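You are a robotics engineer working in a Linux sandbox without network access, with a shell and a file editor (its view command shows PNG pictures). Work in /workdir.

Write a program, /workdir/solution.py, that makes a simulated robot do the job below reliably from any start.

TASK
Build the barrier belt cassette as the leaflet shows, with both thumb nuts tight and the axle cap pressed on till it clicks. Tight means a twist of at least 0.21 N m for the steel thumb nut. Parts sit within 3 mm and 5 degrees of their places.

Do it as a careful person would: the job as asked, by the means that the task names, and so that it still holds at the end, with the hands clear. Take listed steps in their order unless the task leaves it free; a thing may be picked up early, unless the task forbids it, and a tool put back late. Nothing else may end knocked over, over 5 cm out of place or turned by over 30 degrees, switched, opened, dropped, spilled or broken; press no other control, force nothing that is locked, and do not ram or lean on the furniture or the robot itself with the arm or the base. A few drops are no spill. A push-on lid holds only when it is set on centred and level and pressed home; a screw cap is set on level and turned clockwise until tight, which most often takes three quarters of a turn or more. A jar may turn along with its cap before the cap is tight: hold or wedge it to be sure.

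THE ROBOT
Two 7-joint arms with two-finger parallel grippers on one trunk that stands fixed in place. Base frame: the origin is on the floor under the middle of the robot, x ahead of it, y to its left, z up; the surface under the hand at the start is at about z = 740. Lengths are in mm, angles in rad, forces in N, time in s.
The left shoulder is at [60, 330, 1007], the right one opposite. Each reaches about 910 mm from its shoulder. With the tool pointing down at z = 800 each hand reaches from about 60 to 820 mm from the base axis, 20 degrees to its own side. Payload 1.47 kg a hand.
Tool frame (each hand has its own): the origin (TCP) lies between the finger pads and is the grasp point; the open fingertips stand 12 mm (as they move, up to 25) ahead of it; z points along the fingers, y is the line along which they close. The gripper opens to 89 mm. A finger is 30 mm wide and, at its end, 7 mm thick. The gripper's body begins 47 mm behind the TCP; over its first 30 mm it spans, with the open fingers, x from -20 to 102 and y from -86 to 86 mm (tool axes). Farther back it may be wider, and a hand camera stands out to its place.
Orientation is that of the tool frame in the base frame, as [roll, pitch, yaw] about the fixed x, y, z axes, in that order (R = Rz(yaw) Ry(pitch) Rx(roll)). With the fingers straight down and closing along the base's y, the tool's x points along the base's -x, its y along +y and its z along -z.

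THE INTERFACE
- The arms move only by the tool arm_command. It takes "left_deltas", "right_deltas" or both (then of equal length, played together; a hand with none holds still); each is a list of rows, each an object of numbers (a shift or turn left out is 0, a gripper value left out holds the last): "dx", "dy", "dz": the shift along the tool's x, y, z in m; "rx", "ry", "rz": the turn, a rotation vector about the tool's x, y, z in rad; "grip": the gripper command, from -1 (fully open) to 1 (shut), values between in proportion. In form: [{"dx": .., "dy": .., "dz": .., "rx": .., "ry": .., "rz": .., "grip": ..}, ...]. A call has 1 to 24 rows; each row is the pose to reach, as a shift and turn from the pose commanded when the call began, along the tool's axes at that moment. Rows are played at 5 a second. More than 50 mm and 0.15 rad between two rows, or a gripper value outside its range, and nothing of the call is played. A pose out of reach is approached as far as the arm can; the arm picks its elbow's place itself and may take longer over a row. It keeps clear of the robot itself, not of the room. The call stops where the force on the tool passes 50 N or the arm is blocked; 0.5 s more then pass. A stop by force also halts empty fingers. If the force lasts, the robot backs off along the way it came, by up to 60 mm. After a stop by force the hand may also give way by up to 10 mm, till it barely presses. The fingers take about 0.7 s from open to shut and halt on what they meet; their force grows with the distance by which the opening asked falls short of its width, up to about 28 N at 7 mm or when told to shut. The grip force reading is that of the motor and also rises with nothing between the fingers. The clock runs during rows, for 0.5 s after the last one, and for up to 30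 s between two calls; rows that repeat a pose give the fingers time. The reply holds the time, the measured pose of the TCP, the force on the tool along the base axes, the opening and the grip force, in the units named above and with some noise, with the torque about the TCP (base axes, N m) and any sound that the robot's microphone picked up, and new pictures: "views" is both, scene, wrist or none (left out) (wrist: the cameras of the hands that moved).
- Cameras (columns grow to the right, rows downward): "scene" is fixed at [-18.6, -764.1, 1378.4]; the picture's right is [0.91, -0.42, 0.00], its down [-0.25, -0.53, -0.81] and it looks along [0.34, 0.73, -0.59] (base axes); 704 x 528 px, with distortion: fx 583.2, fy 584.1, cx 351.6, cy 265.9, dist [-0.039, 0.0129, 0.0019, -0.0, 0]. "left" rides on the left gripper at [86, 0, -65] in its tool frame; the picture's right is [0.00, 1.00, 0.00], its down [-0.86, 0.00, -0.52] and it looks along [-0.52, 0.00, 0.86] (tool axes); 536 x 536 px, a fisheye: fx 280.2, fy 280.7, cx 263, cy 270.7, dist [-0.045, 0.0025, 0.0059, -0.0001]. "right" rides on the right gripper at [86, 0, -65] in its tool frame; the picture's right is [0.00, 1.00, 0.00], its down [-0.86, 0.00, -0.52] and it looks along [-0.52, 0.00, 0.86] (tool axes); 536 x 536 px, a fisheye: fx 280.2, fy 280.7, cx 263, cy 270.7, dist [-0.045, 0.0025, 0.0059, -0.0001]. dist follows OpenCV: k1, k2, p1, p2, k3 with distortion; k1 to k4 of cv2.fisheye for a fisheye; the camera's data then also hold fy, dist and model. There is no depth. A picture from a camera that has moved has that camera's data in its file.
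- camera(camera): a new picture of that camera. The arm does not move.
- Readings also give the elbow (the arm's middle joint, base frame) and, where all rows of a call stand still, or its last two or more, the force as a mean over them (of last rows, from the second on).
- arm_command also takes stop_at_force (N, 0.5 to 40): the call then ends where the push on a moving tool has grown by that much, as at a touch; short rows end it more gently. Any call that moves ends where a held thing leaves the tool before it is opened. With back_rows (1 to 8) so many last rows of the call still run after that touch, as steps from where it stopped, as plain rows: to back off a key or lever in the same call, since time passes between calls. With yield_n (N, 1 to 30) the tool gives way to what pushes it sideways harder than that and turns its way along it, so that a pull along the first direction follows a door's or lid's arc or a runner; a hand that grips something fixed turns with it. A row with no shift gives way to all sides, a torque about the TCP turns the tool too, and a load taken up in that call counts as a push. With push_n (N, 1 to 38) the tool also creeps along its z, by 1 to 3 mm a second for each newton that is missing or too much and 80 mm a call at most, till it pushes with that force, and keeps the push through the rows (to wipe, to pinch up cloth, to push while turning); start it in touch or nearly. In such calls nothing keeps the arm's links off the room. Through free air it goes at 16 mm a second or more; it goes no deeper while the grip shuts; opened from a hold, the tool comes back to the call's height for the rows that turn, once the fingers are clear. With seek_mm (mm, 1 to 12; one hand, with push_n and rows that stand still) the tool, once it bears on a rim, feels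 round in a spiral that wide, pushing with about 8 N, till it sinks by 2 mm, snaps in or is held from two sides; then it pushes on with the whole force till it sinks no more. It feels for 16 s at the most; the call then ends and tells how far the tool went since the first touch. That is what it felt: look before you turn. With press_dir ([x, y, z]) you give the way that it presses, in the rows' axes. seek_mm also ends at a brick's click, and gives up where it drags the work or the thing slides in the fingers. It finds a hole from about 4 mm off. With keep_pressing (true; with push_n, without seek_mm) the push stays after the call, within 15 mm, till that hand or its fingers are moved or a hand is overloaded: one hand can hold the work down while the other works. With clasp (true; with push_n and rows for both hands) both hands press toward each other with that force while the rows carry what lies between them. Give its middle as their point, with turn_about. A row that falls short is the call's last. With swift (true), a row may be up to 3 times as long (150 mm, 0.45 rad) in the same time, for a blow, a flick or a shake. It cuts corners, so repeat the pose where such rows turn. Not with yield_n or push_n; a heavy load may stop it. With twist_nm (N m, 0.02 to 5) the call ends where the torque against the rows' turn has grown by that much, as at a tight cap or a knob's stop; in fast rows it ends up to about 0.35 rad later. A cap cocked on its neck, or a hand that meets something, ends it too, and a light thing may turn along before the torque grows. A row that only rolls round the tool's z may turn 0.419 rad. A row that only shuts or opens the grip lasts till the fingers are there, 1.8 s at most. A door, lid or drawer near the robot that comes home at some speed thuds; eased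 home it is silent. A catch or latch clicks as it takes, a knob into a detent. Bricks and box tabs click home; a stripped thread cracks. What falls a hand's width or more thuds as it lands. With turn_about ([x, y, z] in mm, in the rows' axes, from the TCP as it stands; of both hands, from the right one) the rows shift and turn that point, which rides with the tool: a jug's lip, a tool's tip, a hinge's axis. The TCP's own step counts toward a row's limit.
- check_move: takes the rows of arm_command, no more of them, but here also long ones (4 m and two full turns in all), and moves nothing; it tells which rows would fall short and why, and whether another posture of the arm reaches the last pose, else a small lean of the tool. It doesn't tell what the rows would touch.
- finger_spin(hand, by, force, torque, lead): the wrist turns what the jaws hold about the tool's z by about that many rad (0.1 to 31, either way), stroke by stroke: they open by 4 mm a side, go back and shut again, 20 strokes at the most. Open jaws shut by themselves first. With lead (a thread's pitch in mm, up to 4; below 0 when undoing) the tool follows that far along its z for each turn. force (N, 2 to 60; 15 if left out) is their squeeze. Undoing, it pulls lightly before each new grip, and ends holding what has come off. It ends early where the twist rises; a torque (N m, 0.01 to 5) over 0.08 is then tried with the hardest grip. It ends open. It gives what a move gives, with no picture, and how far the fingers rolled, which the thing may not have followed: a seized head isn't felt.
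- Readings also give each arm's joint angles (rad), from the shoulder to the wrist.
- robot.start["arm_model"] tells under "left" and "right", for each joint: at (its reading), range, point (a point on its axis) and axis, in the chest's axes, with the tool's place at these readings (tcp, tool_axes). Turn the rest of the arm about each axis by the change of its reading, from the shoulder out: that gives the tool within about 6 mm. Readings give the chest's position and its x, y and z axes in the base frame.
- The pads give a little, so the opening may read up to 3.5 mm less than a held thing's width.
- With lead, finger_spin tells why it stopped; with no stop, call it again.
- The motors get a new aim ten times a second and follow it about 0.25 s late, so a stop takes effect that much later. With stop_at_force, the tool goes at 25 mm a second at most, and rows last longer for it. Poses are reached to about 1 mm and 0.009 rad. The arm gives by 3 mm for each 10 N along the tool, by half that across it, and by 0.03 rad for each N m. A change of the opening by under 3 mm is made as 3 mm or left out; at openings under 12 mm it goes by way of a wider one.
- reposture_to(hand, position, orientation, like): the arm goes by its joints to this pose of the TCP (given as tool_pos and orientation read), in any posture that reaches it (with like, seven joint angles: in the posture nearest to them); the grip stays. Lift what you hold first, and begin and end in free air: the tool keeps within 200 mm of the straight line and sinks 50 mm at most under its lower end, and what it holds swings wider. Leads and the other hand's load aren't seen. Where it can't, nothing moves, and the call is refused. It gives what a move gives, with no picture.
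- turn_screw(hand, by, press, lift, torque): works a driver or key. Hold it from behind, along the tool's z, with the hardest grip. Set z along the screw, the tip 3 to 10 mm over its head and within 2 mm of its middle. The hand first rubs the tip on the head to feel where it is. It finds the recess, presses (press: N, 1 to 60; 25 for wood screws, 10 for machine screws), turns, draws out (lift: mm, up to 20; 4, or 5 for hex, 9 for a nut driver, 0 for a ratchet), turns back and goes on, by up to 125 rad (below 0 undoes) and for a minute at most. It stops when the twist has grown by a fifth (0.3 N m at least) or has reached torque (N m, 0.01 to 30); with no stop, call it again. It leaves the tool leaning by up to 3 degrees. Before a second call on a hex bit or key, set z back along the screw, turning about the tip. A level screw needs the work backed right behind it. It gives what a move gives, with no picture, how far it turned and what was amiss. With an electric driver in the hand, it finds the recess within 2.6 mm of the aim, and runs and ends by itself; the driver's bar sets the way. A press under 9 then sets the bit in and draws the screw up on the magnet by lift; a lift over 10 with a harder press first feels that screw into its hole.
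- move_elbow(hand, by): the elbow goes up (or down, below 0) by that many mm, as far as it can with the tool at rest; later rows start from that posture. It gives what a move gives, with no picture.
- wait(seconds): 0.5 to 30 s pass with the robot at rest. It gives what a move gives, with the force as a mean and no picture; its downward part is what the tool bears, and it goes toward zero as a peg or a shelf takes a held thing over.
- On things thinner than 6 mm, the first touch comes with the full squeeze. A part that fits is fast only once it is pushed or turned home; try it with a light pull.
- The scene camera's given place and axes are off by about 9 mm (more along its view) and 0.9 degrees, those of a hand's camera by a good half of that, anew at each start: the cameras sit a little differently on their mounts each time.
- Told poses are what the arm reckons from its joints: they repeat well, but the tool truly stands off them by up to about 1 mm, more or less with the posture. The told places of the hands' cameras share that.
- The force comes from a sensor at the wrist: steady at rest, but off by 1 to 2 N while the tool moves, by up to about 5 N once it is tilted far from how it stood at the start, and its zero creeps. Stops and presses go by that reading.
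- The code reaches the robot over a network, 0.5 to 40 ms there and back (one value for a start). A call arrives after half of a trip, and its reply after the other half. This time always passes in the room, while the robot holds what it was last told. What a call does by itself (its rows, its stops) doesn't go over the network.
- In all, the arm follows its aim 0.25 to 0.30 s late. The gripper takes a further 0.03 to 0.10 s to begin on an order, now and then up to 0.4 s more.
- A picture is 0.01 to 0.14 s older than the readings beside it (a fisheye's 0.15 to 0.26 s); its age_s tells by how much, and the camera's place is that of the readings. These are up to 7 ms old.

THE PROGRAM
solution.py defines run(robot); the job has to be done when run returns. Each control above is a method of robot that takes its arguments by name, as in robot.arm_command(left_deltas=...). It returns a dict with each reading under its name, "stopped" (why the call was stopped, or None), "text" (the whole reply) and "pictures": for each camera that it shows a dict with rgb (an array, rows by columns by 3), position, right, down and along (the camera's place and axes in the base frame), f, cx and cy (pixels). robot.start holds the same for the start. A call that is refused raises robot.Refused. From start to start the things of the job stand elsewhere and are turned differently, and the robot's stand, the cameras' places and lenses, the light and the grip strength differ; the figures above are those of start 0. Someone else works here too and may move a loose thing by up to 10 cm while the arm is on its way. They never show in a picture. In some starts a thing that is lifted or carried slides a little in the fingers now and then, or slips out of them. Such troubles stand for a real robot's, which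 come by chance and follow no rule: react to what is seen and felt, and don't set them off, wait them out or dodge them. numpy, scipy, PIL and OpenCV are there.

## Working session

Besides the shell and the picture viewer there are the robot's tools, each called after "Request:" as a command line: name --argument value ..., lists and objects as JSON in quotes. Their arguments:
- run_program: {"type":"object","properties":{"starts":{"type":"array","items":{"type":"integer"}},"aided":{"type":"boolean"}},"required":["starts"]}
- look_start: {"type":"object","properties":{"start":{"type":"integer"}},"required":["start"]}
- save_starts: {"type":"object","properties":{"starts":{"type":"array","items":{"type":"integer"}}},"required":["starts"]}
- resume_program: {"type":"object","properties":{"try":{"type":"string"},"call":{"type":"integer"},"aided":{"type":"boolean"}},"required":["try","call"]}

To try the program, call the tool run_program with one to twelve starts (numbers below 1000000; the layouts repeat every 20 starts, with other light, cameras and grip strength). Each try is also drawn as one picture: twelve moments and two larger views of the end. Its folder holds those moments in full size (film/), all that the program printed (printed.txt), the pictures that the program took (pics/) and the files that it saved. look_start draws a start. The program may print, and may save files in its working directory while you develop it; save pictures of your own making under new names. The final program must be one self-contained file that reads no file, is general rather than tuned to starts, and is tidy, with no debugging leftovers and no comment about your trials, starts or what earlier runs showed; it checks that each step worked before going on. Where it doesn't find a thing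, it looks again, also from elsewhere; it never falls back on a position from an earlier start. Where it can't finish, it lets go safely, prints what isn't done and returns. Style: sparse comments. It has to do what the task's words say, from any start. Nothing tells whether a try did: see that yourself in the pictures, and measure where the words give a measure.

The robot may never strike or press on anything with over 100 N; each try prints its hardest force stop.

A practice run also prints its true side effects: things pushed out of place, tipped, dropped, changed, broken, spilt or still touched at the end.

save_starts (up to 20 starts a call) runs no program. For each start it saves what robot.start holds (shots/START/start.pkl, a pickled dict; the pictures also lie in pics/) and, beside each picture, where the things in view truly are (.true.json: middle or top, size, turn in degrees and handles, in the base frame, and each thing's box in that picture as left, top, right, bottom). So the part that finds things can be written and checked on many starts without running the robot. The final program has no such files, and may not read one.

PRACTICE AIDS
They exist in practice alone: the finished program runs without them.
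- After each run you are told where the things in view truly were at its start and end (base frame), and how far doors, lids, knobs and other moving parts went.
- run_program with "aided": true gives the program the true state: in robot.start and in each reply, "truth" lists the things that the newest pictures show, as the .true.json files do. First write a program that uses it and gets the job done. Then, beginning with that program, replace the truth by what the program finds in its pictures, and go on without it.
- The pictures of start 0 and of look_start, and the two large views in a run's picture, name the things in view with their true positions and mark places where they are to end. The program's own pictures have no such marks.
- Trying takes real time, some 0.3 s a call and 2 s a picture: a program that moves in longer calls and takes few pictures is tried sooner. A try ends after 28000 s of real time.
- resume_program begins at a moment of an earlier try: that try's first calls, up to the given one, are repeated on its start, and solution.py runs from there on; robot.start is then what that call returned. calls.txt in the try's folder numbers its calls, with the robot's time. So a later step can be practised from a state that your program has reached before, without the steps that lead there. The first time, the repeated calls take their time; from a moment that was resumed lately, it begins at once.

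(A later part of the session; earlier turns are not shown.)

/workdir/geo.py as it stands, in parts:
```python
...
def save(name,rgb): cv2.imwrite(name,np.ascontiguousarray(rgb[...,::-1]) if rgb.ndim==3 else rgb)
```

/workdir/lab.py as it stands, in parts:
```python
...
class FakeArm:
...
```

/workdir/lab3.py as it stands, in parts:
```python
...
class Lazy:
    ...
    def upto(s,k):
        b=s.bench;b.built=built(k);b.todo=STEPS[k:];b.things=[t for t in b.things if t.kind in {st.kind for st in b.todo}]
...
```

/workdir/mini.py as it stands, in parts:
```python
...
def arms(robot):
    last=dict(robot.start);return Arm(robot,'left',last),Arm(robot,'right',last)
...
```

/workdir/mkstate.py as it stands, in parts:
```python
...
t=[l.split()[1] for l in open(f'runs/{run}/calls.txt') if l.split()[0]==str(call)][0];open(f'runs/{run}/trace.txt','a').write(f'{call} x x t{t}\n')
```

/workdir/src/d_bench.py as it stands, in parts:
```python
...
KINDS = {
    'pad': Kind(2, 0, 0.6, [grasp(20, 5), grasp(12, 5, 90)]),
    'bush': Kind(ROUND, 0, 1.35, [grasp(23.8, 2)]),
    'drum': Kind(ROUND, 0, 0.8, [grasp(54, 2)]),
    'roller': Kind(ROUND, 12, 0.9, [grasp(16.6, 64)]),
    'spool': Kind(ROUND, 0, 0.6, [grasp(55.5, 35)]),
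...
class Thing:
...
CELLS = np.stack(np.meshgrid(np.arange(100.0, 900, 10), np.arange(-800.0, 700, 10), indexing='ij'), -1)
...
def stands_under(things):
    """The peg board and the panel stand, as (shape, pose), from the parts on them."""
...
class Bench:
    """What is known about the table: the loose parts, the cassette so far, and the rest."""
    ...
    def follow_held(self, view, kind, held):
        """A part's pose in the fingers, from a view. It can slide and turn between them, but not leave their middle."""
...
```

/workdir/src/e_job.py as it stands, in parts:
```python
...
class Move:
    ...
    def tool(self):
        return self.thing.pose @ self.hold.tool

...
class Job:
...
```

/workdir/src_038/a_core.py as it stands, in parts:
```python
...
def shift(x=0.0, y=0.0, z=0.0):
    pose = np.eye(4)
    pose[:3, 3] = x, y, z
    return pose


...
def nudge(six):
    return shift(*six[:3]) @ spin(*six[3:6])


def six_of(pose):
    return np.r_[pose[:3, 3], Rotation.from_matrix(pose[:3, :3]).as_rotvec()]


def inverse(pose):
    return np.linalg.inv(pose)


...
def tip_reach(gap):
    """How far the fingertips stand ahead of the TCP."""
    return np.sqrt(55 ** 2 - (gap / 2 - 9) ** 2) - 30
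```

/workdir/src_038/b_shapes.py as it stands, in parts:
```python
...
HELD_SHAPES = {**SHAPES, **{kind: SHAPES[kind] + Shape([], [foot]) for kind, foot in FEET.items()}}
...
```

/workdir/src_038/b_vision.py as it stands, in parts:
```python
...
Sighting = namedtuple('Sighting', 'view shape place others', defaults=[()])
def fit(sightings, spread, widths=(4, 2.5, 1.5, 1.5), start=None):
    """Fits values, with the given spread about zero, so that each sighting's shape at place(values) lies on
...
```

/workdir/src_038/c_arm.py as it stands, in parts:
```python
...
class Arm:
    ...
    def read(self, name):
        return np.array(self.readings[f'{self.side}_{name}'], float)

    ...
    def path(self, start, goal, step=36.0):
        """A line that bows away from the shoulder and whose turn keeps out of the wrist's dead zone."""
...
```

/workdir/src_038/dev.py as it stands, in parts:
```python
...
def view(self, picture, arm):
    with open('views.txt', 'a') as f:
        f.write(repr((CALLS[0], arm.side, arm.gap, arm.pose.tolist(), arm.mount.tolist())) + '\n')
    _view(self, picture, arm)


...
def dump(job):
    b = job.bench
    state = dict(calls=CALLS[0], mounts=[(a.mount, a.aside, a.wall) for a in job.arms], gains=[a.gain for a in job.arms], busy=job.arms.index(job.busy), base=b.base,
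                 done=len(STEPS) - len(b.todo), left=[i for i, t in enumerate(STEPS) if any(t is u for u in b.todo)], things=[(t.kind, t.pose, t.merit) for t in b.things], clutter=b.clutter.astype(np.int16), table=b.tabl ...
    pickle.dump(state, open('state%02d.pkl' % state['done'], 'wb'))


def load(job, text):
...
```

View /workdir/v/sheet.png

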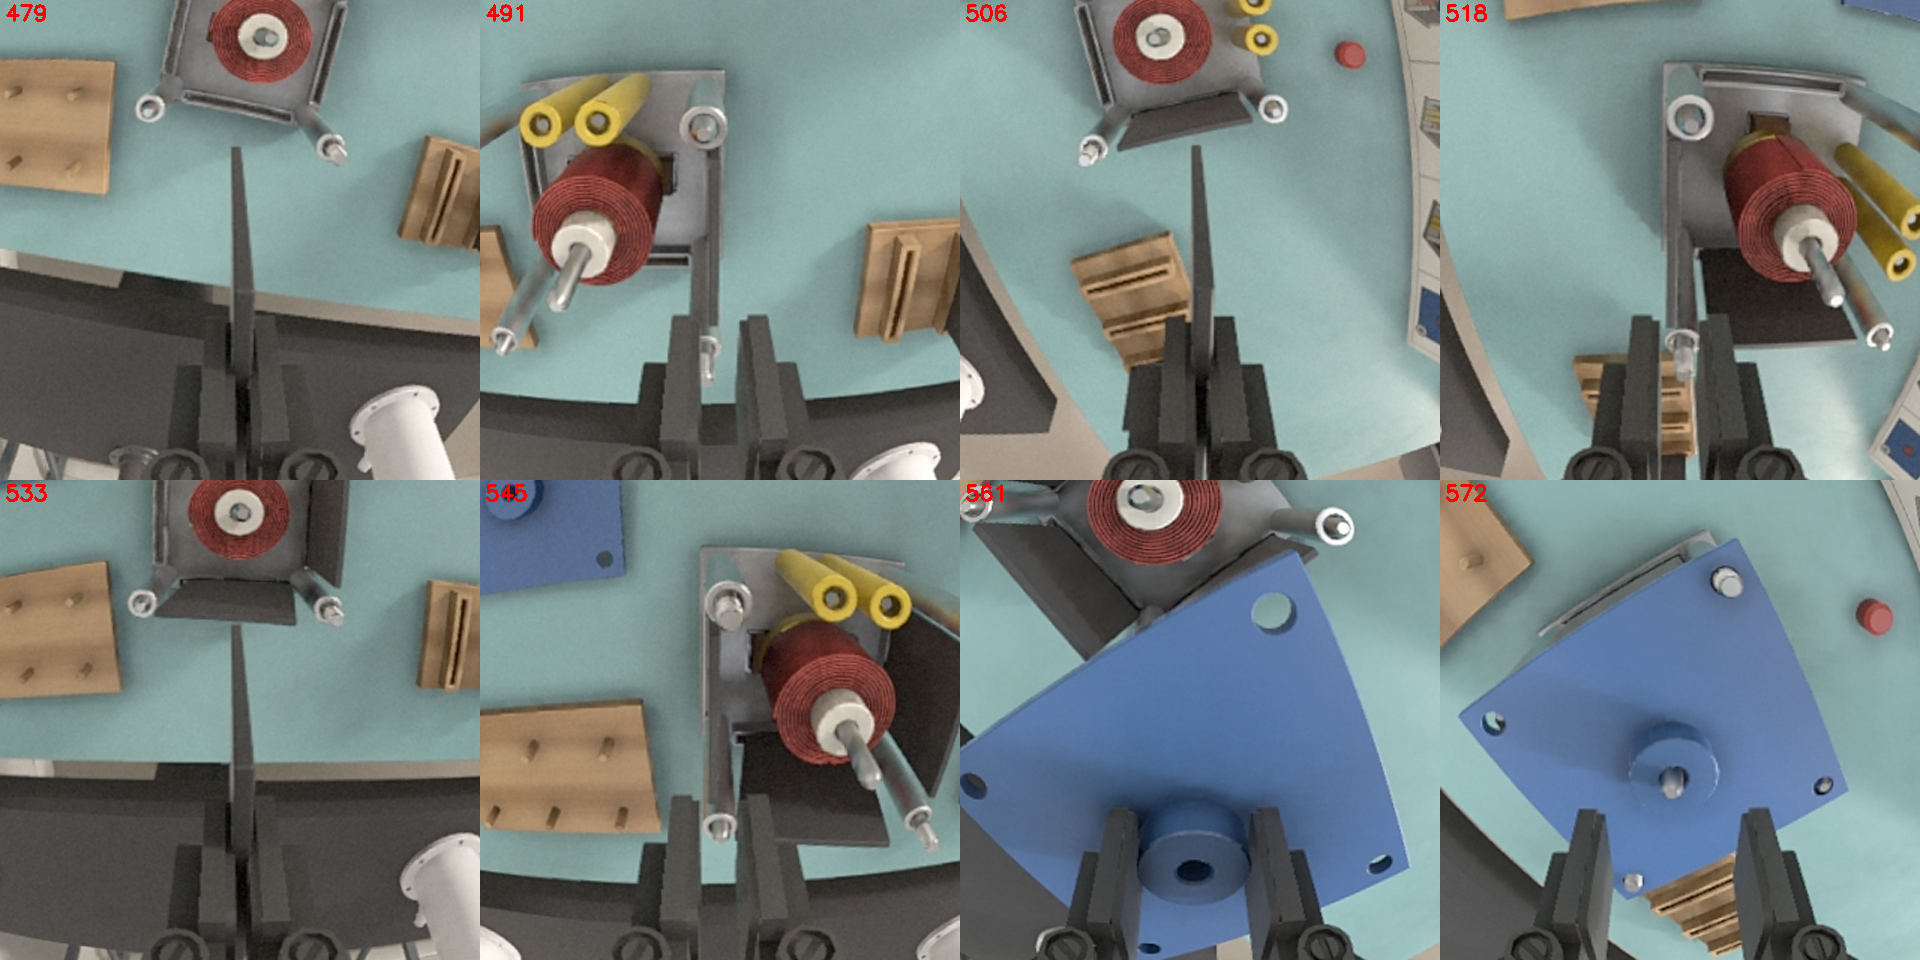

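```bash
cd /workdir && grep -v -E ' (arm_command|camera|reposture_to|finger_spin)$' runs/048_start320/calls.txt | head; cat src/dev.py; cat mkstate.py; cat > solution.py <<'E'
import numpy as np
from scipy.spatial.transform import Rotation
def show(r):
    R=Rotation.from_euler('xyz',r['right_orientation']).as_matrix()
    print(r['time_s'],r['right_tool_pos'],'F',(np.array(r['right_contact_force'])@R).round(1),'T',(np.array(r['right_torque'])@R).round(3),r['right_finger_gap'],r['stopped'])
def truth(r):
    print([ (t.get('name'),t.get('middle'),t.get('turn')) for t in r['truth'] if 'panel' in str(t.get('name'))])
def run(robot):
    show(robot.start)
    truth(robot.camera(camera='right'))
    for i in range(12):
        r=robot.arm_command(right_deltas=[{'dz':0.0015}]*3)
        show(r)
    truth(robot.camera(camera='right'))
E
```

```text
import pickle, base64, zlib, traceback
np.set_printoptions(precision=2, suppress=True, linewidth=200)
CALLS = [0]


def log(*items):
    out = []
    for i in items:
        if isinstance(i, np.ndarray) and i.shape == (4, 4):
            out.append('(%.1f %.1f %.1f @%.1f)' % (*i[:3, 3], np.degrees(yaw_of(i))))
        elif isinstance(i, (float, np.floating)):
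            out.append('%.2f' % i)
        else:
            out.append(str(i))
    with open('log.txt', 'a') as f:
        f.write('[%d] ' % CALLS[0] + ' '.join(out) + '\n')


_call, _view = Arm.call, View.__init__


def call(self, name, **arguments):
    CALLS[0] += 1
    reply = _call(self, name, **arguments)
    import re
    with open('texts.txt', 'a') as f:
        f.write(''.join(re.sub(r'-?[0-9.]+', '#', l)[:200] + '\n' for l in reply['text'].split('\n') if not l.startswith(('left_', 'right_', 'chest', 'time_s', 'head pan')) and name != 'camera'))
    if name == 'camera' and reply.get('truth'):
        with open('truth.txt', 'a') as f:
            f.write(repr((CALLS[0], reply['truth'])) + '\n')
    if name != 'camera':
        text = ' '.join(l for l in reply['text'].split('\n') if not l.startswith(('left_', 'right_', 'chest', 'time_s', 'head pan', 'stops so far')) and 'joints allow' not in l and 'by as much as was asked; the comm' not in l)
        if text.strip(): log('    >', name, text[:300].replace('; the commanded pose is now the measured one', ''))
    for t in reply.get('truth') or []:
        if np.linalg.norm(np.subtract(t['centre'], self.read('tool_pos'))) < 80 and self.pose[2, 3] > 150 and t['foot_top_z'][0] > 860: log('    true', t['name'], t['centre'], t['foot_top_z'], 'yaw', t['yaw'], 'tilt', t['tilt'])
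    with open('trace.txt', 'a') as f:
        f.write('%d %s %s t%.1f %s gap %.1f F %s T %s %s E %s\n' % (CALLS[0], self.side, name, self.readings['time_s'], self.pose[:3, 3], self.gap, self.read('contact_force'), self.read('torque'), self.read('joint angles'), self.read('elbow').round()))
    return reply


def view(self, picture, arm):
    with open('views.txt', 'a') as f:
        f.write(repr((CALLS[0], arm.side, arm.gap, arm.pose.tolist(), arm.mount.tolist())) + '\n')
    _view(self, picture, arm)


Arm.call, View.__init__ = call, view


def dump(job):
    b = job.bench
    state = dict(calls=CALLS[0], mounts=[(a.mount, a.aside, a.wall) for a in job.arms], gains=[a.gain for a in job.arms], busy=job.arms.index(job.busy), base=b.base,
                 done=len(STEPS) - len(b.todo), left=[i for i, t in enumerate(STEPS) if any(t is u for u in b.todo)], things=[(t.kind, t.pose, t.merit) for t in b.things], clutter=b.clutter.astype(np.int16), table=b.table, stands=[([tuple(x) for x in sh.solids], p) for sh, p in b.stands])
    pickle.dump(state, open('state%02d.pkl' % state['done'], 'wb'))


def load(job, text):
    s, b = pickle.loads(zlib.decompress(base64.b64decode(text))), job.bench
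    CALLS[0] = s['calls']
    for a, m in zip(job.arms, s['mounts']):
        a.mount, a.aside, a.wall = (*m, 450)[:3]
    for a, g in zip(job.arms, s.get('gains', (1, 1))):
        a.gain = g
    job.busy, b.base, b.clutter = job.arms[s['busy']], s['base'], s['clutter'].astype(float)
    b.table, b.stands = s['table'], [(Shape([Solid(*x) for x in sh], []), p) for sh, p in s['stands']]
    b.things = [Thing(*t) for t in s['things']]
    b.todo = [STEPS[i] for i in s['left']]
    for i, step in enumerate(STEPS):
        if i not in s['left']:
            b.built += SHAPES[step.kind].moved(step.seat)


_aim, PLANNED = Job.take_aim, {}


def take_aim(self, move):
    done, arm = len(STEPS) - len(self.bench.todo), move.arm
    if done in PLANNED:
        goal = self.over_seat(move, TRAVEL)
        spot = goal.copy()
        spot[:2, 3] = (flat(*self.bench.base[:2, 3], yaw_of(goal)) @ shift(x=80))[:2, 3]
        spot = arm.rolled(spot, arm.roll(goal))
        poses = arm.path(arm.aim, spot, 20) + arm.path(spot, goal, 40)
        share = PLANNED.pop(done)
        if share > 0:
            arm.play(poses[:1 + int(share * len(poses))])
        log('  DROP', move.thing.kind, arm.pose, inverse(self.bench.base) @ arm.pose)
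        arm.set_gap(move.hold.width + 5)
        arm.set_gap(0)
        raise Failed('dropped')
    _aim(self, move)


Job.take_aim = take_aim


def run(robot):
    job = Job(robot)
    if DROPS != '0':
        count, span, *seed = DROPS.split('@')
        rng = np.random.default_rng(int(seed[0]) if seed else int(np.sum(robot.start['pictures']['scene']['rgb'])))
        PLANNED.update({int(i): rng.uniform(-0.3, 1) for i in rng.choice(eval(span), int(count), replace=False)})
    try:
        if STATES and robot.start['time_s'] > 5:
            load(job, STATES[min(STATES, key=lambda t: abs(t - robot.start['time_s']))])
        else:
            job.survey()
        first = len(STEPS) - len(job.bench.todo)
        while True:
            dump(job)
            done = len(STEPS) - len(job.bench.todo)
            if not job.bench.todo or done >= (UNTIL if UNTIL > 0 else first - UNTIL):
                break
            job.do_next()
        job.clear_away()
    except Exception:
        log(traceback.format_exc()[-700:])
        print('FAILED')
# mkstate.py RUN done call busy(0 right,1 left) [x,y of things to drop ...]
import sys
exec(open('/workdir/lab3.py').read())
run,done,call,busy=sys.argv[1],*map(int,sys.argv[2:5])
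V=Lazy(run);V.upto(done);b=V.bench
for a in sys.argv[5:]: b.things=[t for t in b.things if np.hypot(*(t.pose[:2,3]-eval(a)))>15]
arms=[V.arms['right'],V.arms['left']];ms=[]
for a,sign in zip(arms,(-1,1)):
    wall=np.percentile(sign*CELLS[b.table&(CELLS[...,0]<400),1],99);aside=380
    while aside<530 and ranges(b.clutter,(400,(aside+25)*sign)).min()>90: aside+=25
    ms.append((a.mount,aside,wall));print(aside,wall)
s=dict(calls=call,mounts=ms,gains=[a.gain for a in arms],busy=busy,base=b.base,done=done,left=list(range(done,19)),things=[(t.kind,t.pose,t.merit) for t in b.things],clutter=b.clutter.astype(np.int16),table=b.table,stands=[([tuple(x) for x in sh.solids],p) for sh,p in b.stands])
pickle.dump(s,open(f'runs/{run}/state{done:02d}.pkl','wb'));print([(t.kind,t.pose[:2,3].round()) for t in b.things])
t=[l.split()[1] for l in open(f'runs/{run}/calls.txt') if l.split()[0]==str(call)][0];open(f'runs/{run}/trace.txt','a').write(f'{call} x x t{t}\n')
```

Request:
resume_program --try "048_start319" --call 460 --aided true

```text
start 319: the program ran to its end; ended at 773 s after 14 calls; force stops 0; side effects: bc panel1 is still touched; picture: runs/050_start319/film.png
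truly, at the start (base frame, mm): cassette base middle [453.0, -49.0, 809.0], turned 89.0 degrees; nylon bush middle [451.0, -408.0, 747.0], turned 108.0 degrees; nylon bush middle [547.0, -329.0, 747.0], turned -165.0 degrees; spring drum middle [315.0, -5.0, 747.0], turned -15.0 degrees; red belt spool middle [504.0, -162.0, 765.0], turned 83.0 degrees; brake pad middle [346.0, -112.0, 747.0], turned -174.0 degrees; brake pad middle [412.0, -470.0, 747.0], turned -160.0 degrees; corner pillar middle [330.0, 181.0, 799.0], turned -88.0 degrees; corner pillar middle [332.0, 126.0, 799.0], turned -88.0 degrees; corner pillar middle [390.0, 182.0, 799.0], turned -88.0 degrees; corner pillar middle [392.0, 127.0, 799.0], turned -88.0 degrees; belt roller middle [333.0, 71.0, 796.0], turned -88.0 degrees; belt roller middle [393.0, 72.0, 796.0], turned -88.0 degrees; wall panel middle [366.0, -233.0, 798.0], turned 3.0 degrees; wall panel middle [369.0, -283.0, 798.0], turned 3.0 degrees; wall panel middle [372.0, -333.0, 798.0], turned 3.0 degrees
truly, at the end (base frame, mm): cassette base middle [453.0, -49.0, 809.0], turned 88.0 degrees; nylon bush middle [453.0, -48.0, 837.0], turned 13.0 degrees; nylon bush middle [453.0, -49.0, 759.0], turned -22.0 degrees; spring drum middle [453.0, -49.0, 773.0], turned -29.0 degrees; red belt spool middle [453.0, -49.0, 805.0], turned 157.0 degrees; brake pad middle [452.0, -73.0, 759.0], turned -92.0 degrees; brake pad middle [454.0, -24.0, 759.0], turned -92.0 degrees; corner pillar middle [503.0, -2.0, 799.0], turned -45.0 degrees; corner pillar middle [406.0, 2.0, 799.0], turned 61.0 degrees; corner pillar middle [501.0, -99.0, 799.0], turned -45.0 degrees; corner pillar middle [403.0, -96.0, 799.0], turned -29.0 degrees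; belt roller middle [505.0, -39.0, 796.0], turned 135.0 degrees; belt roller middle [503.0, -62.0, 796.0], turned -29.0 degrees; wall panel middle [452.0, -102.0, 798.0], turned -2.0 degrees; wall panel middle [400.0, -49.0, 811.0], turned 88.0 degrees; wall panel middle [371.0, -333.0, 798.0], turned 4.0 degrees
758.7 [399.4, -49.0, 878.0] F [-0.1 -0.7  0.5] T [-0.1    0.023 -0.019] 4.0 None
[('wall panel', None, None), ('wall panel', None, None), ('wall panel', None, None)]
759.9 [399.2, -49.3, 876.9] F [-0.  -0.9  0.4] T [-0.13   0.013 -0.019] 4.0 None
761.1 [399.3, -49.2, 875.6] F [ 0.1 -0.8  0.5] T [-0.111 -0.017 -0.019] 4.0 None
762.2 [399.2, -49.3, 873.5] F [ 0.1 -0.7  0.4] T [-0.1   -0.007 -0.019] 4.0 None
763.4 [399.1, -49.3, 872.3] F [-0.  -1.   0.5] T [-0.15   0.014 -0.018] 4.0 None
764.5 [399.5, -49.1, 870.4] F [-0.  -0.8  0.4] T [-0.12  -0.007 -0.019] 4.0 None
765.7 [399.5, -49.0, 869.5] F [-0.1 -1.   0.5] T [-0.14   0.024 -0.019] 4.0 None
766.8 [399.5, -49.3, 868.1] F [-0.1 -0.9  0.5] T [-0.13   0.023 -0.009] 4.0 None
768.0 [399.3, -49.1, 866.1] F [-0.2 -0.7  0.4] T [-0.099  0.033 -0.019] 4.0 None
769.1 [399.4, -49.3, 864.8] F [ 0.1 -0.7  0.5] T [-0.101 -0.017 -0.009] 4.0 None
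770.3 [399.2, -49.3, 862.8] F [-0.  -0.8  0.3] T [-0.11   0.003 -0.009] 4.0 None
771.5 [399.3, -49.4, 861.8] F [-0.3 -0.9  0.4] T [-0.129  0.053 -0.019] 4.0 None
772.6 [399.4, -49.1, 860.6] F [-0.2 -0.7  0.5] T [-0.1    0.023 -0.009] 4.0 None
[('wall panel', None, None), ('wall panel', None, None), ('wall panel', None, None)]
```

```bash
cd /workdir && cp final_v3.py solution.py; cat lab3.py; cat t71.py | head -40; cat ed.py; grep -n "#DEV" src/*.py | cut -c1-170
```

```text
# views of a final-build run: V=final_views('030_start109') -> dict picture number -> View (lazy), with calibration and bench
exec(open('/workdir/lab.py').read())
class Lazy:
    def __init__(s,run):
        s.d=f'/workdir/runs/{run}';s.arms={k:FakeArm(k) for k in ('left','right')}
        for a in s.arms.values(): a.gain=None
        s.files={int(os.path.basename(f).split('_')[0]):f for f in glob.glob(s.d+'/pics/*.png')};s.files.pop(0);s.nums=sorted(s.files);s.cache={}
        b=s.bench=Bench();allv=[];close=[]
        for nums,k in ((s.nums[:8],4),(s.nums[8:15],3)):
            vs=[s[n] for n in nums]
            if b.base is None:
                b.base=max([candidates(v,b.built,shift(440,-50),250,np.arange(72)*TURN/72,3,1)[0] for v in vs[:k]],key=lambda f:f[1])[0]
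            b.base,sup=calibrate(vs[k:],vs[:k],b.built,b.base);allv+=vs[:k];close+=vs[k:]
        b.register(allv);b.map_clutter(allv+close)
    def __getitem__(s,n):
        if n not in s.cache:
            f=s.files[n];p=json.load(open(f[:-4]+'.json'));p['rgb']=cv2.imread(f)[...,::-1]
            a=s.arms[f[:-4].split('_')[-1]];t=shift(*np.subtract(p['position'],(0,0,740)));t[:3,:3]=Rotation.from_matrix(np.array([p['right'],p['down'],p['along']]).T).as_matrix()
            a.pose=t@inverse(NOM);s.cache[n]=View(p,a)
        return s.cache[n]
    def four(s,n): i=s.nums.index(n);return [s[m] for m in s.nums[i:i+4]]
    def upto(s,k):
        b=s.bench;b.built=built(k);b.todo=STEPS[k:];b.things=[t for t in b.things if t.kind in {st.kind for st in b.todo}]
def log(*a): pass
from lab2 import *
V=run_views('040_start303');job=job_at('040_start303',12);b=job.bench
allp=[t for t in b.things if t.kind=='panel']
for calls,y,gone in (((461,464,467,470),-300,()),((490,493,496,499),-250,()),((577,580,583,586),-300,(-200,)),((668,671,674,677),-300,(-200,-250))):
    vs=[V[c] for c in calls];me=min(allp,key=lambda t:abs(t.pose[1,3]-y))
    others=[(s,p) for s,p in b.known(me) if not (s is SHAPES['panel'] and any(abs(p[1,3]-g)<10 for g in gone))]
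    up=standing(vs,'panel',me.pose,230,others,(0,PLATE));ag=[p for c,p in up if c>1][:1]
    print(calls,[(c,p[:3,3].round(),np.degrees(yaw_of(p)).round()) for c,p in up][:5])
    for a in (-12,0,12):
        p=ag[0]@shift(z=92)@spin(y=deg(a))@shift(z=-92)
        p=raised(p,PLATE-lowest(WHOLE_SHAPES['panel'],p))
        t=settle(vs,'panel',p,others)
        print('  ',a,carry(t.pose,(0,0,46)),'tilt %.1f'%np.degrees(np.arccos(t.pose[2,2])),t.pose[:3,2],'merit %.2f'%t.merit,np.round(getattr(t,'info',0),2))
def sub(f,a,b):
    f='/workdir/src/'+f+'.py';s=open(f).read(); assert s.count(a)==1,(f,a,s.count(a)); open(f,'w').write(s.replace(a,b))
def between(f,a,b,new):
    f='/workdir/src/'+f+'.py';s=open(f).read(); assert s.count(a)==1,(f,a,s.count(a)); i=s.index(a);j=s.index(b,i) if b else len(s); open(f,'w').write(s[:i]+new+s[j:])
src/d_bench.py:200:        log('  follow', pose, support, colour)  #DEV
src/d_bench.py:210:            log('  base?', pose, support)  #DEV
src/d_bench.py:218:        log('  base', pose, support, self.base)  #DEV
src/d_bench.py:226:        log('  seat', values * (1, 1, 1, 57, 57, 57), support)  #DEV
src/d_bench.py:242:        log('  held', values * (1, 1, 1, 57, 57, 57), support)  #DEV
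src/d_bench.py:253:            log('  slid', slid * (1, 1, 1, 57, 57, 57), share)  #DEV
src/d_bench.py:268:        log('  seated', inverse(seat) @ pose, support, colour)  #DEV
src/d_search.py:127:    thing.info = support.mean(), match, rests, free, len(views), square, low, alone  #DEV
src/e_job.py:104:            log('calibrated', arm.side, six_of(arm.mount) * (1, 1, 1, 100, 100, 100), bench.base, support)  #DEV
src/e_job.py:145:            log('  found', kind, carry(thing.pose, middle_of(thing.shape)), 'up', thing.pose[:3, 2], thing.merit, np.round(getattr(thing, 'info', 0), 2))
src/e_job.py:196:        log('  room', room)  #DEV
src/e_job.py:226:        best and log('  rescue', best.arm.side, bar, best.tool, 'tilt', np.degrees(np.arctan2(best.tool[2, 0], -best.tool[2, 2])), 'width', best.hold.wid
src/e_job.py:269:        log('  gripped', arm.gap, arm.read('contact_force'))  #DEV
src/e_job.py:312:        arm.look()  #DEV
src/e_job.py:325:        log('  pushed', way, arm.read('contact_force'))  #DEV
src/e_job.py:326:        arm.look()  #DEV
src/e_job.py:345:        taker.look()  #DEV
src/e_job.py:348:        log('  handed', giver.pose, giver.gap, taker.pose, taker.gap, taker.force, giver.read('joint angles'))  #DEV
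src/e_job.py:377:        log('  set down', pose, pose @ inverse(move.held))  #DEV
src/e_job.py:381:        arm.look()  #DEV
src/e_job.py:393:            log('  touched', arm.pose[2, 3] - tool[2, 3], arm.force)  #DEV
src/e_job.py:396:        arm.look()  #DEV
src/e_job.py:464:            log('  tap', x, y, depth, self.level(move), rubbing, 'F', arm.force - hover)  #DEV
src/e_job.py:477:            log('  enter', x, y, free, self.level(move), arm.force, arm.read('torque'))  #DEV
src/e_job.py:489:        log('  lowered', self.level(move), bottom, arm.force)  #DEV
src/e_job.py:503:                log('  trouble', trouble, move.arm.pose, move.arm.gap, move.arm.force)  #DEV
src/e_job.py:513:            log('  spun', inverse(self.bench.base) @ arm.pose @ move.held, arm.gap)  #DEV
src/e_job.py:530:            log('  touch', arm.pose)  #DEV
src/e_job.py:533:            log('  pressed', arm.pose, arm.read('contact_force'))  #DEV
src/e_job.py:536:            log('  off', arm.pose, arm.read('contact_force'))  #DEV
src/e_job.py:574:            log('  back off', trouble, arm.pose, arm.gap)  #DEV
src/e_job.py:616:            log(len(STEPS) - len(bench.todo), kind, move.step and move.step.seat[:2, 3], move.arm.side, move.thing.pose, move.arm.readings['time_s'])  #D
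src/e_job.py:627:                log('  TROUBLE', trouble, move.arm.pose, move.arm.gap, move.arm.read('contact_force'))  #DEV
src/e_job.py:628:                move.arm.look()  #DEV
```

```bash
cd /workdir && cp -r src src_048 && cat lab.py lab2.py | head -70; cat > t77.py <<'E'
# cache calibrated benches of final-build runs
import sys,pickle
exec(open('/workdir/lab3.py').read())
for d in sys.argv[1:]:
    run=d.split('/')[-1]
    if os.path.exists(f'{d}/cal.pkl'): continue
    V=Lazy(run);b=V.bench
    pickle.dump(dict(mounts={k:(a.mount,a.gain) for k,a in V.arms.items()},base=b.base,things=[(t.kind,t.pose,t.merit) for t in b.things],clutter=b.clutter,table=b.table),open(f'{d}/cal.pkl','wb'))
E
time (python3 t77.py runs/048_* & python3 t77.py runs/039_*; wait)
```

```text
import glob,os,json,time,pickle
exec(''.join(open(f'/workdir/src/{n}.py').read() for n in ('a_core','b_shapes','b_vision','c_arm','d_bench','d_search')))
from geo import save
TRUTH=json.load(open('/workdir/truth20.json'))
NOM=shift(86,0,-65);NOM[:3,:3]=Rotation.from_matrix(np.array([[0,1,0],[-.8548,0,-.5189],[-.5189,0,.8548]]).T).as_matrix()
class FakeArm:
    def __init__(s,side): s.side=side;s.mount=np.eye(4);s.gain=1;s.gap=88.8;s.pose=np.eye(4)
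def views(folder,gap=88.8):
    arms={k:FakeArm(k) for k in ('left','right')};out={'left':[],'right':[]}
    for f in sorted(glob.glob(folder+'/pics/*.png')):
        n=os.path.basename(f)[:-4];side=n.split('_')[1]
        if side=='scene' or n.startswith('000'): continue
        p=json.load(open(f[:-4]+'.json'));p['rgb']=cv2.imread(f)[...,::-1]
        v=View(p,arms[side]);v.hand=v.told@inverse(NOM);v.name=n;out[side].append(v)
    return out
def truth(start,name): return [flat(t['centre'][0],t['centre'][1],deg(t['yaw']),t['foot_top_z'][0]-740) for t in TRUTH[str(start%20)] if t['name'].endswith(name)]
def show(v,things,s=3,box=None,pad=12):
    P=[]
    for shape,pose in things:
        e=shape.edges(carry(inverse(pose),v.eye[:3,3]));p=carry(pose,e[:,:3]);P.append(v.project(p[v.shows(p,things)]))
    uv=np.vstack(P) if P else np.zeros((0,2))
    if box is None: box=np.r_[np.maximum(uv.min(0)-pad,0),np.minimum(uv.max(0)+pad,535)].astype(int)
    box=np.array(box)
    im=cv2.resize(v.image[box[1]:box[3],box[0]:box[2]].clip(0,255).astype(np.uint8),None,fx=s,fy=s,interpolation=cv2.INTER_CUBIC)
    for p in uv: cv2.circle(im,tuple(int(a) for a in ((p-box[:2]+.5)*s-.5)*16),16,(255,0,255),-1,cv2.LINE_AA,4)
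    return im
def tile(ims,name='v/c1.png',cols=4,size=None):
    if size: ims=[cv2.resize(i,None,fx=size/max(i.shape[:2]),fy=size/max(i.shape[:2]),interpolation=cv2.INTER_AREA) for i in ims]
    h=max(i.shape[0] for i in ims);w=max(i.shape[1] for i in ims)
    ims=[np.pad(i,((0,h-i.shape[0]),(0,w-i.shape[1]),(0,0))) for i in ims]
    while len(ims)%cols: ims.append(ims[0]*0)
    save('/workdir/'+name,np.vstack([np.hstack(ims[i:i+cols]) for i in range(0,len(ims),cols)]))
np.set_printoptions(precision=2,suppress=True,linewidth=160)
def run_views(run,lo=0,hi=9999):
    folder=f'/workdir/runs/{run}' if os.path.isdir(f'/workdir/runs/{run}') else sorted(glob.glob(f'/workdir/runs/{run}*'))[0]
    meta=[eval(l) for l in open(folder+'/views.txt')]
    files=[f for f in sorted(glob.glob(folder+'/pics/*.png'),key=lambda f:int(os.path.basename(f).split('_')[0])) if not os.path.basename(f).startswith('000')][-len(meta):]
    out={}
    for (call,side,gap,pose,mount),f in zip(meta,files):
        if not lo<=call<=hi: continue
        a=FakeArm(side);a.gap=gap;a.pose=np.array(pose);a.mount=np.array(mount)
        p=json.load(open(f[:-4]+'.json'));p['rgb']=cv2.imread(f)[...,::-1]
        try: out[call]=View(p,a)
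        except Failed: print('no table',call)
    return out
def pic(v,box=(0,0,536,536),s=1): return show(v,[],s,box)
def built(n):
    b=SHAPES['base']
    for st in STEPS[:n]: b=b+SHAPES[st.kind].moved(st.seat)
    return b
def ringfit(vs,x,y,r,z,solid):
    sh=Shape([solid],[ring(r,z,24)])
    pl=lambda v: shift(x+v[0],y+v[1],v[2])@np.diag([1+v[3]/r,1+v[3]/r,1,1])
    val,sup=fit([Sighting(v,sh,pl) for v in vs],(2,2,2,1),(2,1.5,1.5,1.5))
    print('   r %.2f z %.2f at %.2f %.2f'%(r+val[3],z+val[2],x+val[0],y+val[1]),sup)
from lab import *
import glob
import lab;exec(open("/workdir/src/e_job.py").read(),lab.__dict__);from lab import *
def log(*items):
    print(' '.join('(%.1f %.1f %.1f @%.1f)'%(*i[:3,3],np.degrees(yaw_of(i))) if isinstance(i,np.ndarray) and i.shape==(4,4) else '%.2f'%i if isinstance(i,float) else str(i) for i in items))
class R:
    start={f'{s}_{n}':v for s in ('left','right') for n,v in (('tool_pos',[400,0,1000]),('orientation',[3.14,0,0]),('finger_gap',88))}
def job_at(run,done):
    s=pickle.load(open(glob.glob(f'/workdir/runs/{run}/state{done:02d}.pkl')[0],'rb'));job=Job(R);b=job.bench
    for a,m in zip(job.arms,s['mounts']): a.mount,a.aside,a.wall=(*m,450)[:3]
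    job.busy,b.base,b.clutter=job.arms[s['busy']],s['base'],s['clutter'].astype(float)
    b.table,b.stands=s['table'],[(Shape([Solid(*x) for x in sh],[]),p) for sh,p in s['stands']]
    b.things=[Thing(*t) for t in s['things']];b.todo=[STEPS[i] for i in s['left']]
    for i,step in enumerate(STEPS):
        if i not in s['left']: b.built+=SHAPES[step.kind].moved(step.seat)
real	1m40.850s
user	3m15.110s
sys	0m2.147s
```

```bash
cd /workdir && cat > lab4.py <<'E'
exec(open('/workdir/lab3.py').read())
exec(open('/workdir/src/e_job.py').read())
class Run(Lazy):
    def __init__(s,run):
        s.d=f'/workdir/runs/{run}';s.name=run;c=pickle.load(open(s.d+'/cal.pkl','rb'));s.arms={k:FakeArm(k) for k in ('left','right')}
        for k,a in s.arms.items(): a.mount,a.gain=c['mounts'][k]
        s.files={int(os.path.basename(f).split('_')[0]):f for f in glob.glob(s.d+'/pics/*.png')};s.files.pop(0);s.nums=sorted(s.files);s.cache={}
        b=s.bench=Bench();b.base=c['base'];b.things=[Thing(*t) for t in c['things']];b.clutter=c['clutter'];b.table=c['table'];b.stands=stands_under(b.things)
        s.pos={n:np.subtract(json.load(open(s.files[n][:-4]+'.json'))['position'],(0,0,740)) for n in s.nums}
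    def at(s,n,gap):
        s.arms[s.files[n][:-4].split('_')[-1]].gap=gap;s.cache.pop(n,None);return s[n]
    def job(s):
        class R: start={f'{k}_{n}':v for k in ('left','right') for n,v in (('tool_pos',[400,0,1000]),('orientation',[3.14,0,0]),('finger_gap',88))}
        j=Job(R);j.bench=b=s.bench;j.busy=j.arms[0]
        for arm in j.arms: arm.wall=np.percentile(arm.sign*CELLS[b.table&(CELLS[...,0]<400),1],99)
        return j
RUNS=[d.split('/')[-1] for d in sorted(glob.glob('/workdir/runs/039_*')+glob.glob('/workdir/runs/048_*'))]
E
cat > t78.py <<'E'
exec(open('/workdir/lab4.py').read())
for run in RUNS:
    V=Run(run);b=V.bench;k=0
    for a,n in zip(V.nums,V.nums[1:]):
        if abs(V.pos[a][2]-207.3)<1.6 and abs(V.pos[n][2]-325)<2 and np.hypot(*(V.pos[n][:2]-b.base[:2,3]))<35:
            V.upto(min(14,12+k));k+=1;L=[]
            log=lambda *a:L.append(' '.join(str(np.round(x,2)) if not isinstance(x,str) else x for x in a))
            v=V.at(n,4);h=b.follow_held(v,'panel',inverse(KINDS['panel'].holds[0].tool))
            d=six_of(KINDS['panel'].holds[0].tool@h)
            print(run[-3:],n,'foot %.1f %.1f %.1f'%tuple(d[:3]),'tilt %.1f'%np.degrees(d[4]),(' '.join(L) if len(L)>1 else L[0][-7:]))
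E
python3 t78.py | sed 's/  */ /g'
```

```text
300 457 foot -0.4 0.1 1.0 tilt 0.1 [0.82]
300 484 foot 0.2 0.1 1.4 tilt -0.2 [0.94]
300 516 foot 0.0 0.1 -0.5 tilt -0.0 ] [0.8]
301 458 foot -0.6 0.1 1.5 tilt -0.2 [0.94]
301 485 foot 0.5 0.1 1.0 tilt -0.0 [0.77]
301 516 foot 0.4 0.0 1.4 tilt -0.0 [0.79]
302 501 foot -0.3 -0.1 1.3 tilt 0.0 held [ 0.21 -0.14 -1.31 0.09 0.04 0. ] [0.73] slid [ 0.58 -0.2 -1.4 0.04 -0.23 0. ] [0.8]
302 528 foot -0.5 -0.2 0.9 tilt 0.1 [0.84]
302 555 foot -0.9 -0.2 1.9 tilt 0.1 [0.77]
303 713 foot -1.2 -0.1 0.9 tilt -0.1 held [ 1.32 -0.06 -0.85 -0. -0.07 -0.08] [0.58] slid [ 6.18 -0.3 19.65 0.07 1.29 -0.1 ] [0.71]
303 764 foot -0.3 0.1 1.2 tilt -0.3 [0.92]
303 791 foot 0.1 0.1 0.9 tilt 0.0 [0.83]
303 819 foot -8.4 -0.1 -12.5 tilt 1.8 held [ 0.32 0.04 -0.57 0.06 0.01 -0.05] [0.48] slid [ 6.09 -0.14 12.57 0.08 1.75 0.12] [0.68]
303 912 foot 0.8 0.1 0.7 tilt -0.2 ] [0.9]
304 577 foot -0.3 -0.2 1.5 tilt 0.2 [0.87]
304 604 foot 0.2 -0.2 0.6 tilt 0.0 [0.79]
304 630 foot 0.3 -0.2 0.1 tilt -0.0 [0.77]
305 425 foot 0.8 0.1 1.3 tilt -0.2 [0.76]
305 452 foot 0.1 0.0 0.9 tilt -0.4 [0.92]
305 479 foot 0.3 0.0 1.4 tilt -0.1 ] [0.8]
306 453 foot -0.2 -0.2 1.1 tilt -0.1 [0.92]
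306 482 foot 0.6 -0.2 1.1 tilt -0.3 [0.95]
306 509 foot -0.6 -0.1 1.1 tilt 0.1 ] [0.9]
307 429 foot 0.2 -0.0 1.6 tilt -0.4 [0.85]
307 456 foot 0.5 0.0 1.4 tilt -0.0 [0.82]
307 483 foot -0.6 0.0 1.3 tilt -0.1 [0.88]
308 430 foot -0.0 0.1 0.2 tilt 0.0 [0.77]
308 457 foot 1.0 0.1 0.9 tilt -0.0 [0.88]
308 490 foot 0.2 0.0 0.4 tilt -0.0 [0.81]
309 454 foot 0.8 0.1 0.1 tilt -0.1 ] [0.9]
309 485 foot -0.1 0.1 1.0 tilt -0.2 8] [1.]
309 512 foot 1.0 0.1 1.0 tilt -0.1 [0.84]
310 426 foot 0.5 -0.2 0.7 tilt -0.1 [0.79]
310 454 foot -0.4 -0.2 0.7 tilt 0.0 [0.85]
310 481 foot -1.3 -0.2 -1.7 tilt -0.1 [0.77]
311 456 foot 1.5 0.0 2.3 tilt -0.1 [0.85]
311 483 foot 1.9 0.0 0.4 tilt -0.1 [0.82]
311 514 foot 0.5 0.0 2.2 tilt -0.1 [0.85]
312 510 foot -0.6 -0.1 3.4 tilt 0.0 [0.88]
312 537 foot -0.1 -0.1 0.9 tilt 0.0 ] [0.8]
312 564 foot -0.1 -0.1 -3.2 tilt 0.0 [0.94]
313 560 foot 0.5 -0.3 0.5 tilt -0.0 held [-0.52 -0.25 -0.51 0.06 -0.02 0. ] [0.73] slid [-0.6 -0.36 -0.49 0.01 0.07 0.14] [0.79]
313 587 foot 0.6 -0.3 0.9 tilt -0.2 [0.88]
313 614 foot 0.6 -0.3 0.3 tilt -0.1 held [-0.47 -0.28 -0.28 0.05 -0.13 -0.01] [0.73] slid [ 3.2 -0.41 -4.52 0.05 1.22 -0.47] [0.78]
314 562 foot -0.9 0.1 1.9 tilt 0.3 [0.85]
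314 589 foot -0.4 1.0 1.2 tilt 0.3 held [ 0.3 0.14 -1.3 0.08 0.05 0.03] [0.6] slid [-0.05 1.02 -1.18 -0.13 0.33 -1.35] [0.84]
314 626 foot -1.1 0.0 1.5 tilt 0.2 ] [0.9]
315 468 foot 0.7 -0.2 0.5 tilt -0.1 [0.85]
315 577 foot -1.1 -0.2 3.5 tilt -0.4 ] [0.9]
317 430 foot -0.7 -0.1 0.6 tilt 0.1 [0.78]
317 457 foot 1.0 -0.1 -1.4 tilt 0.1 [0.92]
317 484 foot -0.2 -0.1 0.9 tilt 0.0 [0.82]
318 685 foot 0.6 0.1 0.6 tilt -0.1 ] [0.9]
318 723 foot 0.5 0.1 0.8 tilt 0.0 [0.81]
318 749 foot -0.2 0.1 1.0 tilt 0.1 [0.88]
319 479 foot -0.2 -0.0 2.1 tilt 0.1 [0.79]
319 506 foot -2.5 0.5 -8.3 tilt 0.8 held [ 0.31 -0.09 -1.04 -0.13 0.12 -0.1 ] [0.69] slid [ 1.53 0.51 8.32 -0.07 0.75 -1.16] [0.88]
319 533 foot -0.5 -0.0 1.1 tilt 0.2 [0.85]
320 440 foot 0.5 -0.1 1.3 tilt 0.1 [0.79]
320 467 foot 0.0 -0.1 0.8 tilt 0.2 [0.83]
320 494 foot 1.0 -0.1 1.2 tilt -0.1 [0.78]
321 525 foot 0.8 -0.1 1.6 tilt -0.1 ] [0.9]
321 552 foot 1.0 -0.0 0.4 tilt -0.2 [0.84]
321 583 foot -0.5 -0.1 1.7 tilt -0.3 ] [0.9]
322 458 foot 1.0 -0.6 1.0 tilt -0.0 [0.78]
322 492 foot 0.1 -0.6 1.5 tilt 0.1 [0.78]
323 428 foot 0.1 -0.2 1.2 tilt -0.1 [0.92]
323 455 foot 0.9 -0.2 0.9 tilt -0.0 [0.77]
323 484 foot 0.8 -0.1 1.4 tilt -0.5 [0.92]
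```

```bash
cd /workdir && cat > t79.py <<'E'
exec(open('/workdir/lab4.py').read())
ims=[]
for run,n in (('048_start319',506),('039_start303',819),('039_start303',713),('048_start312',564),('048_start314',589),('048_start319',533)):
    V=Run(run);b=V.bench;V.upto(13);view=V.at(n,4);held=inverse(KINDS['panel'].holds[0].tool)
    pivot = shift(z=tip_reach(view.gap) - 5)
    moved=lambda values: pivot @ nudge(values) @ inverse(pivot) @ held
    S=[Sighting(view, HELD_SHAPES['panel'], lambda values: view.hand @ moved(values), [(b.built,b.base)])]
    out=sorted((fit(S,(3,.5,15,.003,.02,.015),start=(x,0,z,0,0,0)) for x in (-4,0,4) for z in range(0,30,4)),key=lambda f:-f[1][0])
    print(run,n,'  '.join('[x%.1f z%.1f t%.1f w%.1f: %.2f]'%(v[0],v[2],v[4]*57,v[5]*57,s[0]) for v,s in out[:9]))
    ims.append(show(view,[],4,(238,170,298,410)));ims.append(show(view,[(HELD_SHAPES['panel'],view.hand@moved(out[0][0]))],4,(238,170,298,410))[:,60:180])
save('/workdir/v/c1.png',(255*(np.hstack(ims)/255.)**0.6).astype(np.uint8))
E
python3 t79.py
```

```text
048_start319 506 [x1.5 z8.3 t0.7 w-1.2: 0.88]  [x0.3 z-1.1 t0.1 w-1.1: 0.86]  [x0.3 z-1.1 t0.1 w-1.1: 0.86]  [x0.3 z-1.1 t0.2 w-1.1: 0.86]  [x0.3 z-1.1 t0.2 w-1.1: 0.86]  [x1.5 z8.3 t0.8 w-1.1: 0.86]  [x0.3 z-1.1 t0.1 w-1.1: 0.86]  [x0.3 z-1.1 t0.2 w-1.1: 0.86]  [x0.3 z-1.1 t0.2 w-1.1: 0.86]
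039_start303 819 [x6.1 z12.6 t1.7 w0.1: 0.68]  [x6.0 z12.9 t1.7 w0.1: 0.68]  [x6.0 z12.8 t1.8 w0.1: 0.68]  [x2.9 z-2.3 t0.5 w-0.1: 0.57]  [x3.0 z-2.3 t0.5 w-0.1: 0.57]  [x2.9 z-2.3 t0.5 w-0.1: 0.57]  [x3.0 z-2.3 t0.5 w-0.1: 0.57]  [x2.9 z-2.3 t0.5 w-0.1: 0.57]  [x2.9 z-2.3 t0.5 w-0.1: 0.57]
039_start303 713 [x6.2 z19.6 t1.3 w-0.1: 0.71]  [x6.6 z14.5 t1.9 w0.0: 0.66]  [x2.7 z-2.1 t0.6 w-0.2: 0.57]  [x2.8 z-2.2 t0.6 w-0.2: 0.57]  [x2.8 z-2.2 t0.6 w-0.2: 0.57]  [x2.7 z-2.1 t0.6 w-0.2: 0.57]  [x2.8 z-2.1 t0.6 w-0.2: 0.57]  [x2.8 z-2.2 t0.6 w-0.2: 0.57]  [x2.7 z-2.1 t0.6 w-0.2: 0.57]
048_start312 564 [x0.0 z3.2 t0.0 w0.1: 0.94]  [x0.0 z3.2 t0.1 w0.1: 0.94]  [x0.0 z3.2 t0.1 w0.1: 0.94]  [x3.0 z1.0 t1.1 w0.2: 0.85]  [x3.0 z1.0 t1.2 w0.2: 0.85]  [x3.0 z1.0 t1.1 w0.2: 0.85]  [x4.1 z4.3 t1.6 w0.3: 0.81]  [x4.2 z4.2 t1.6 w0.3: 0.81]  [x1.1 z-0.7 t0.1 w0.1: 0.78]
048_start314 589 [x-0.0 z-1.2 t0.3 w-1.3: 0.84]  [x0.5 z-3.8 t0.6 w-1.3: 0.84]  [x0.5 z-3.8 t0.6 w-1.3: 0.83]  [x0.5 z-3.8 t0.6 w-1.3: 0.83]  [x0.5 z-3.8 t0.5 w-1.3: 0.83]  [x0.5 z-3.8 t0.5 w-1.3: 0.82]  [x0.5 z-3.8 t0.5 w-1.3: 0.82]  [x0.0 z-1.2 t0.3 w-1.5: 0.81]  [x0.0 z-1.2 t0.3 w-1.6: 0.81]
048_start319 533 [x1.3 z-2.0 t0.9 w-1.2: 0.96]  [x1.3 z-2.0 t0.9 w-1.2: 0.96]  [x1.3 z-2.0 t0.9 w-1.2: 0.96]  [x1.3 z-2.0 t0.9 w-1.2: 0.96]  [x1.3 z-2.0 t0.9 w-1.2: 0.96]  [x0.2 z-1.1 t0.2 w-1.1: 0.96]  [x0.2 z-1.1 t0.2 w-1.1: 0.96]  [x0.2 z-1.1 t0.2 w-1.1: 0.96]  [x0.2 z-1.1 t0.2 w-1.1: 0.96]
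```

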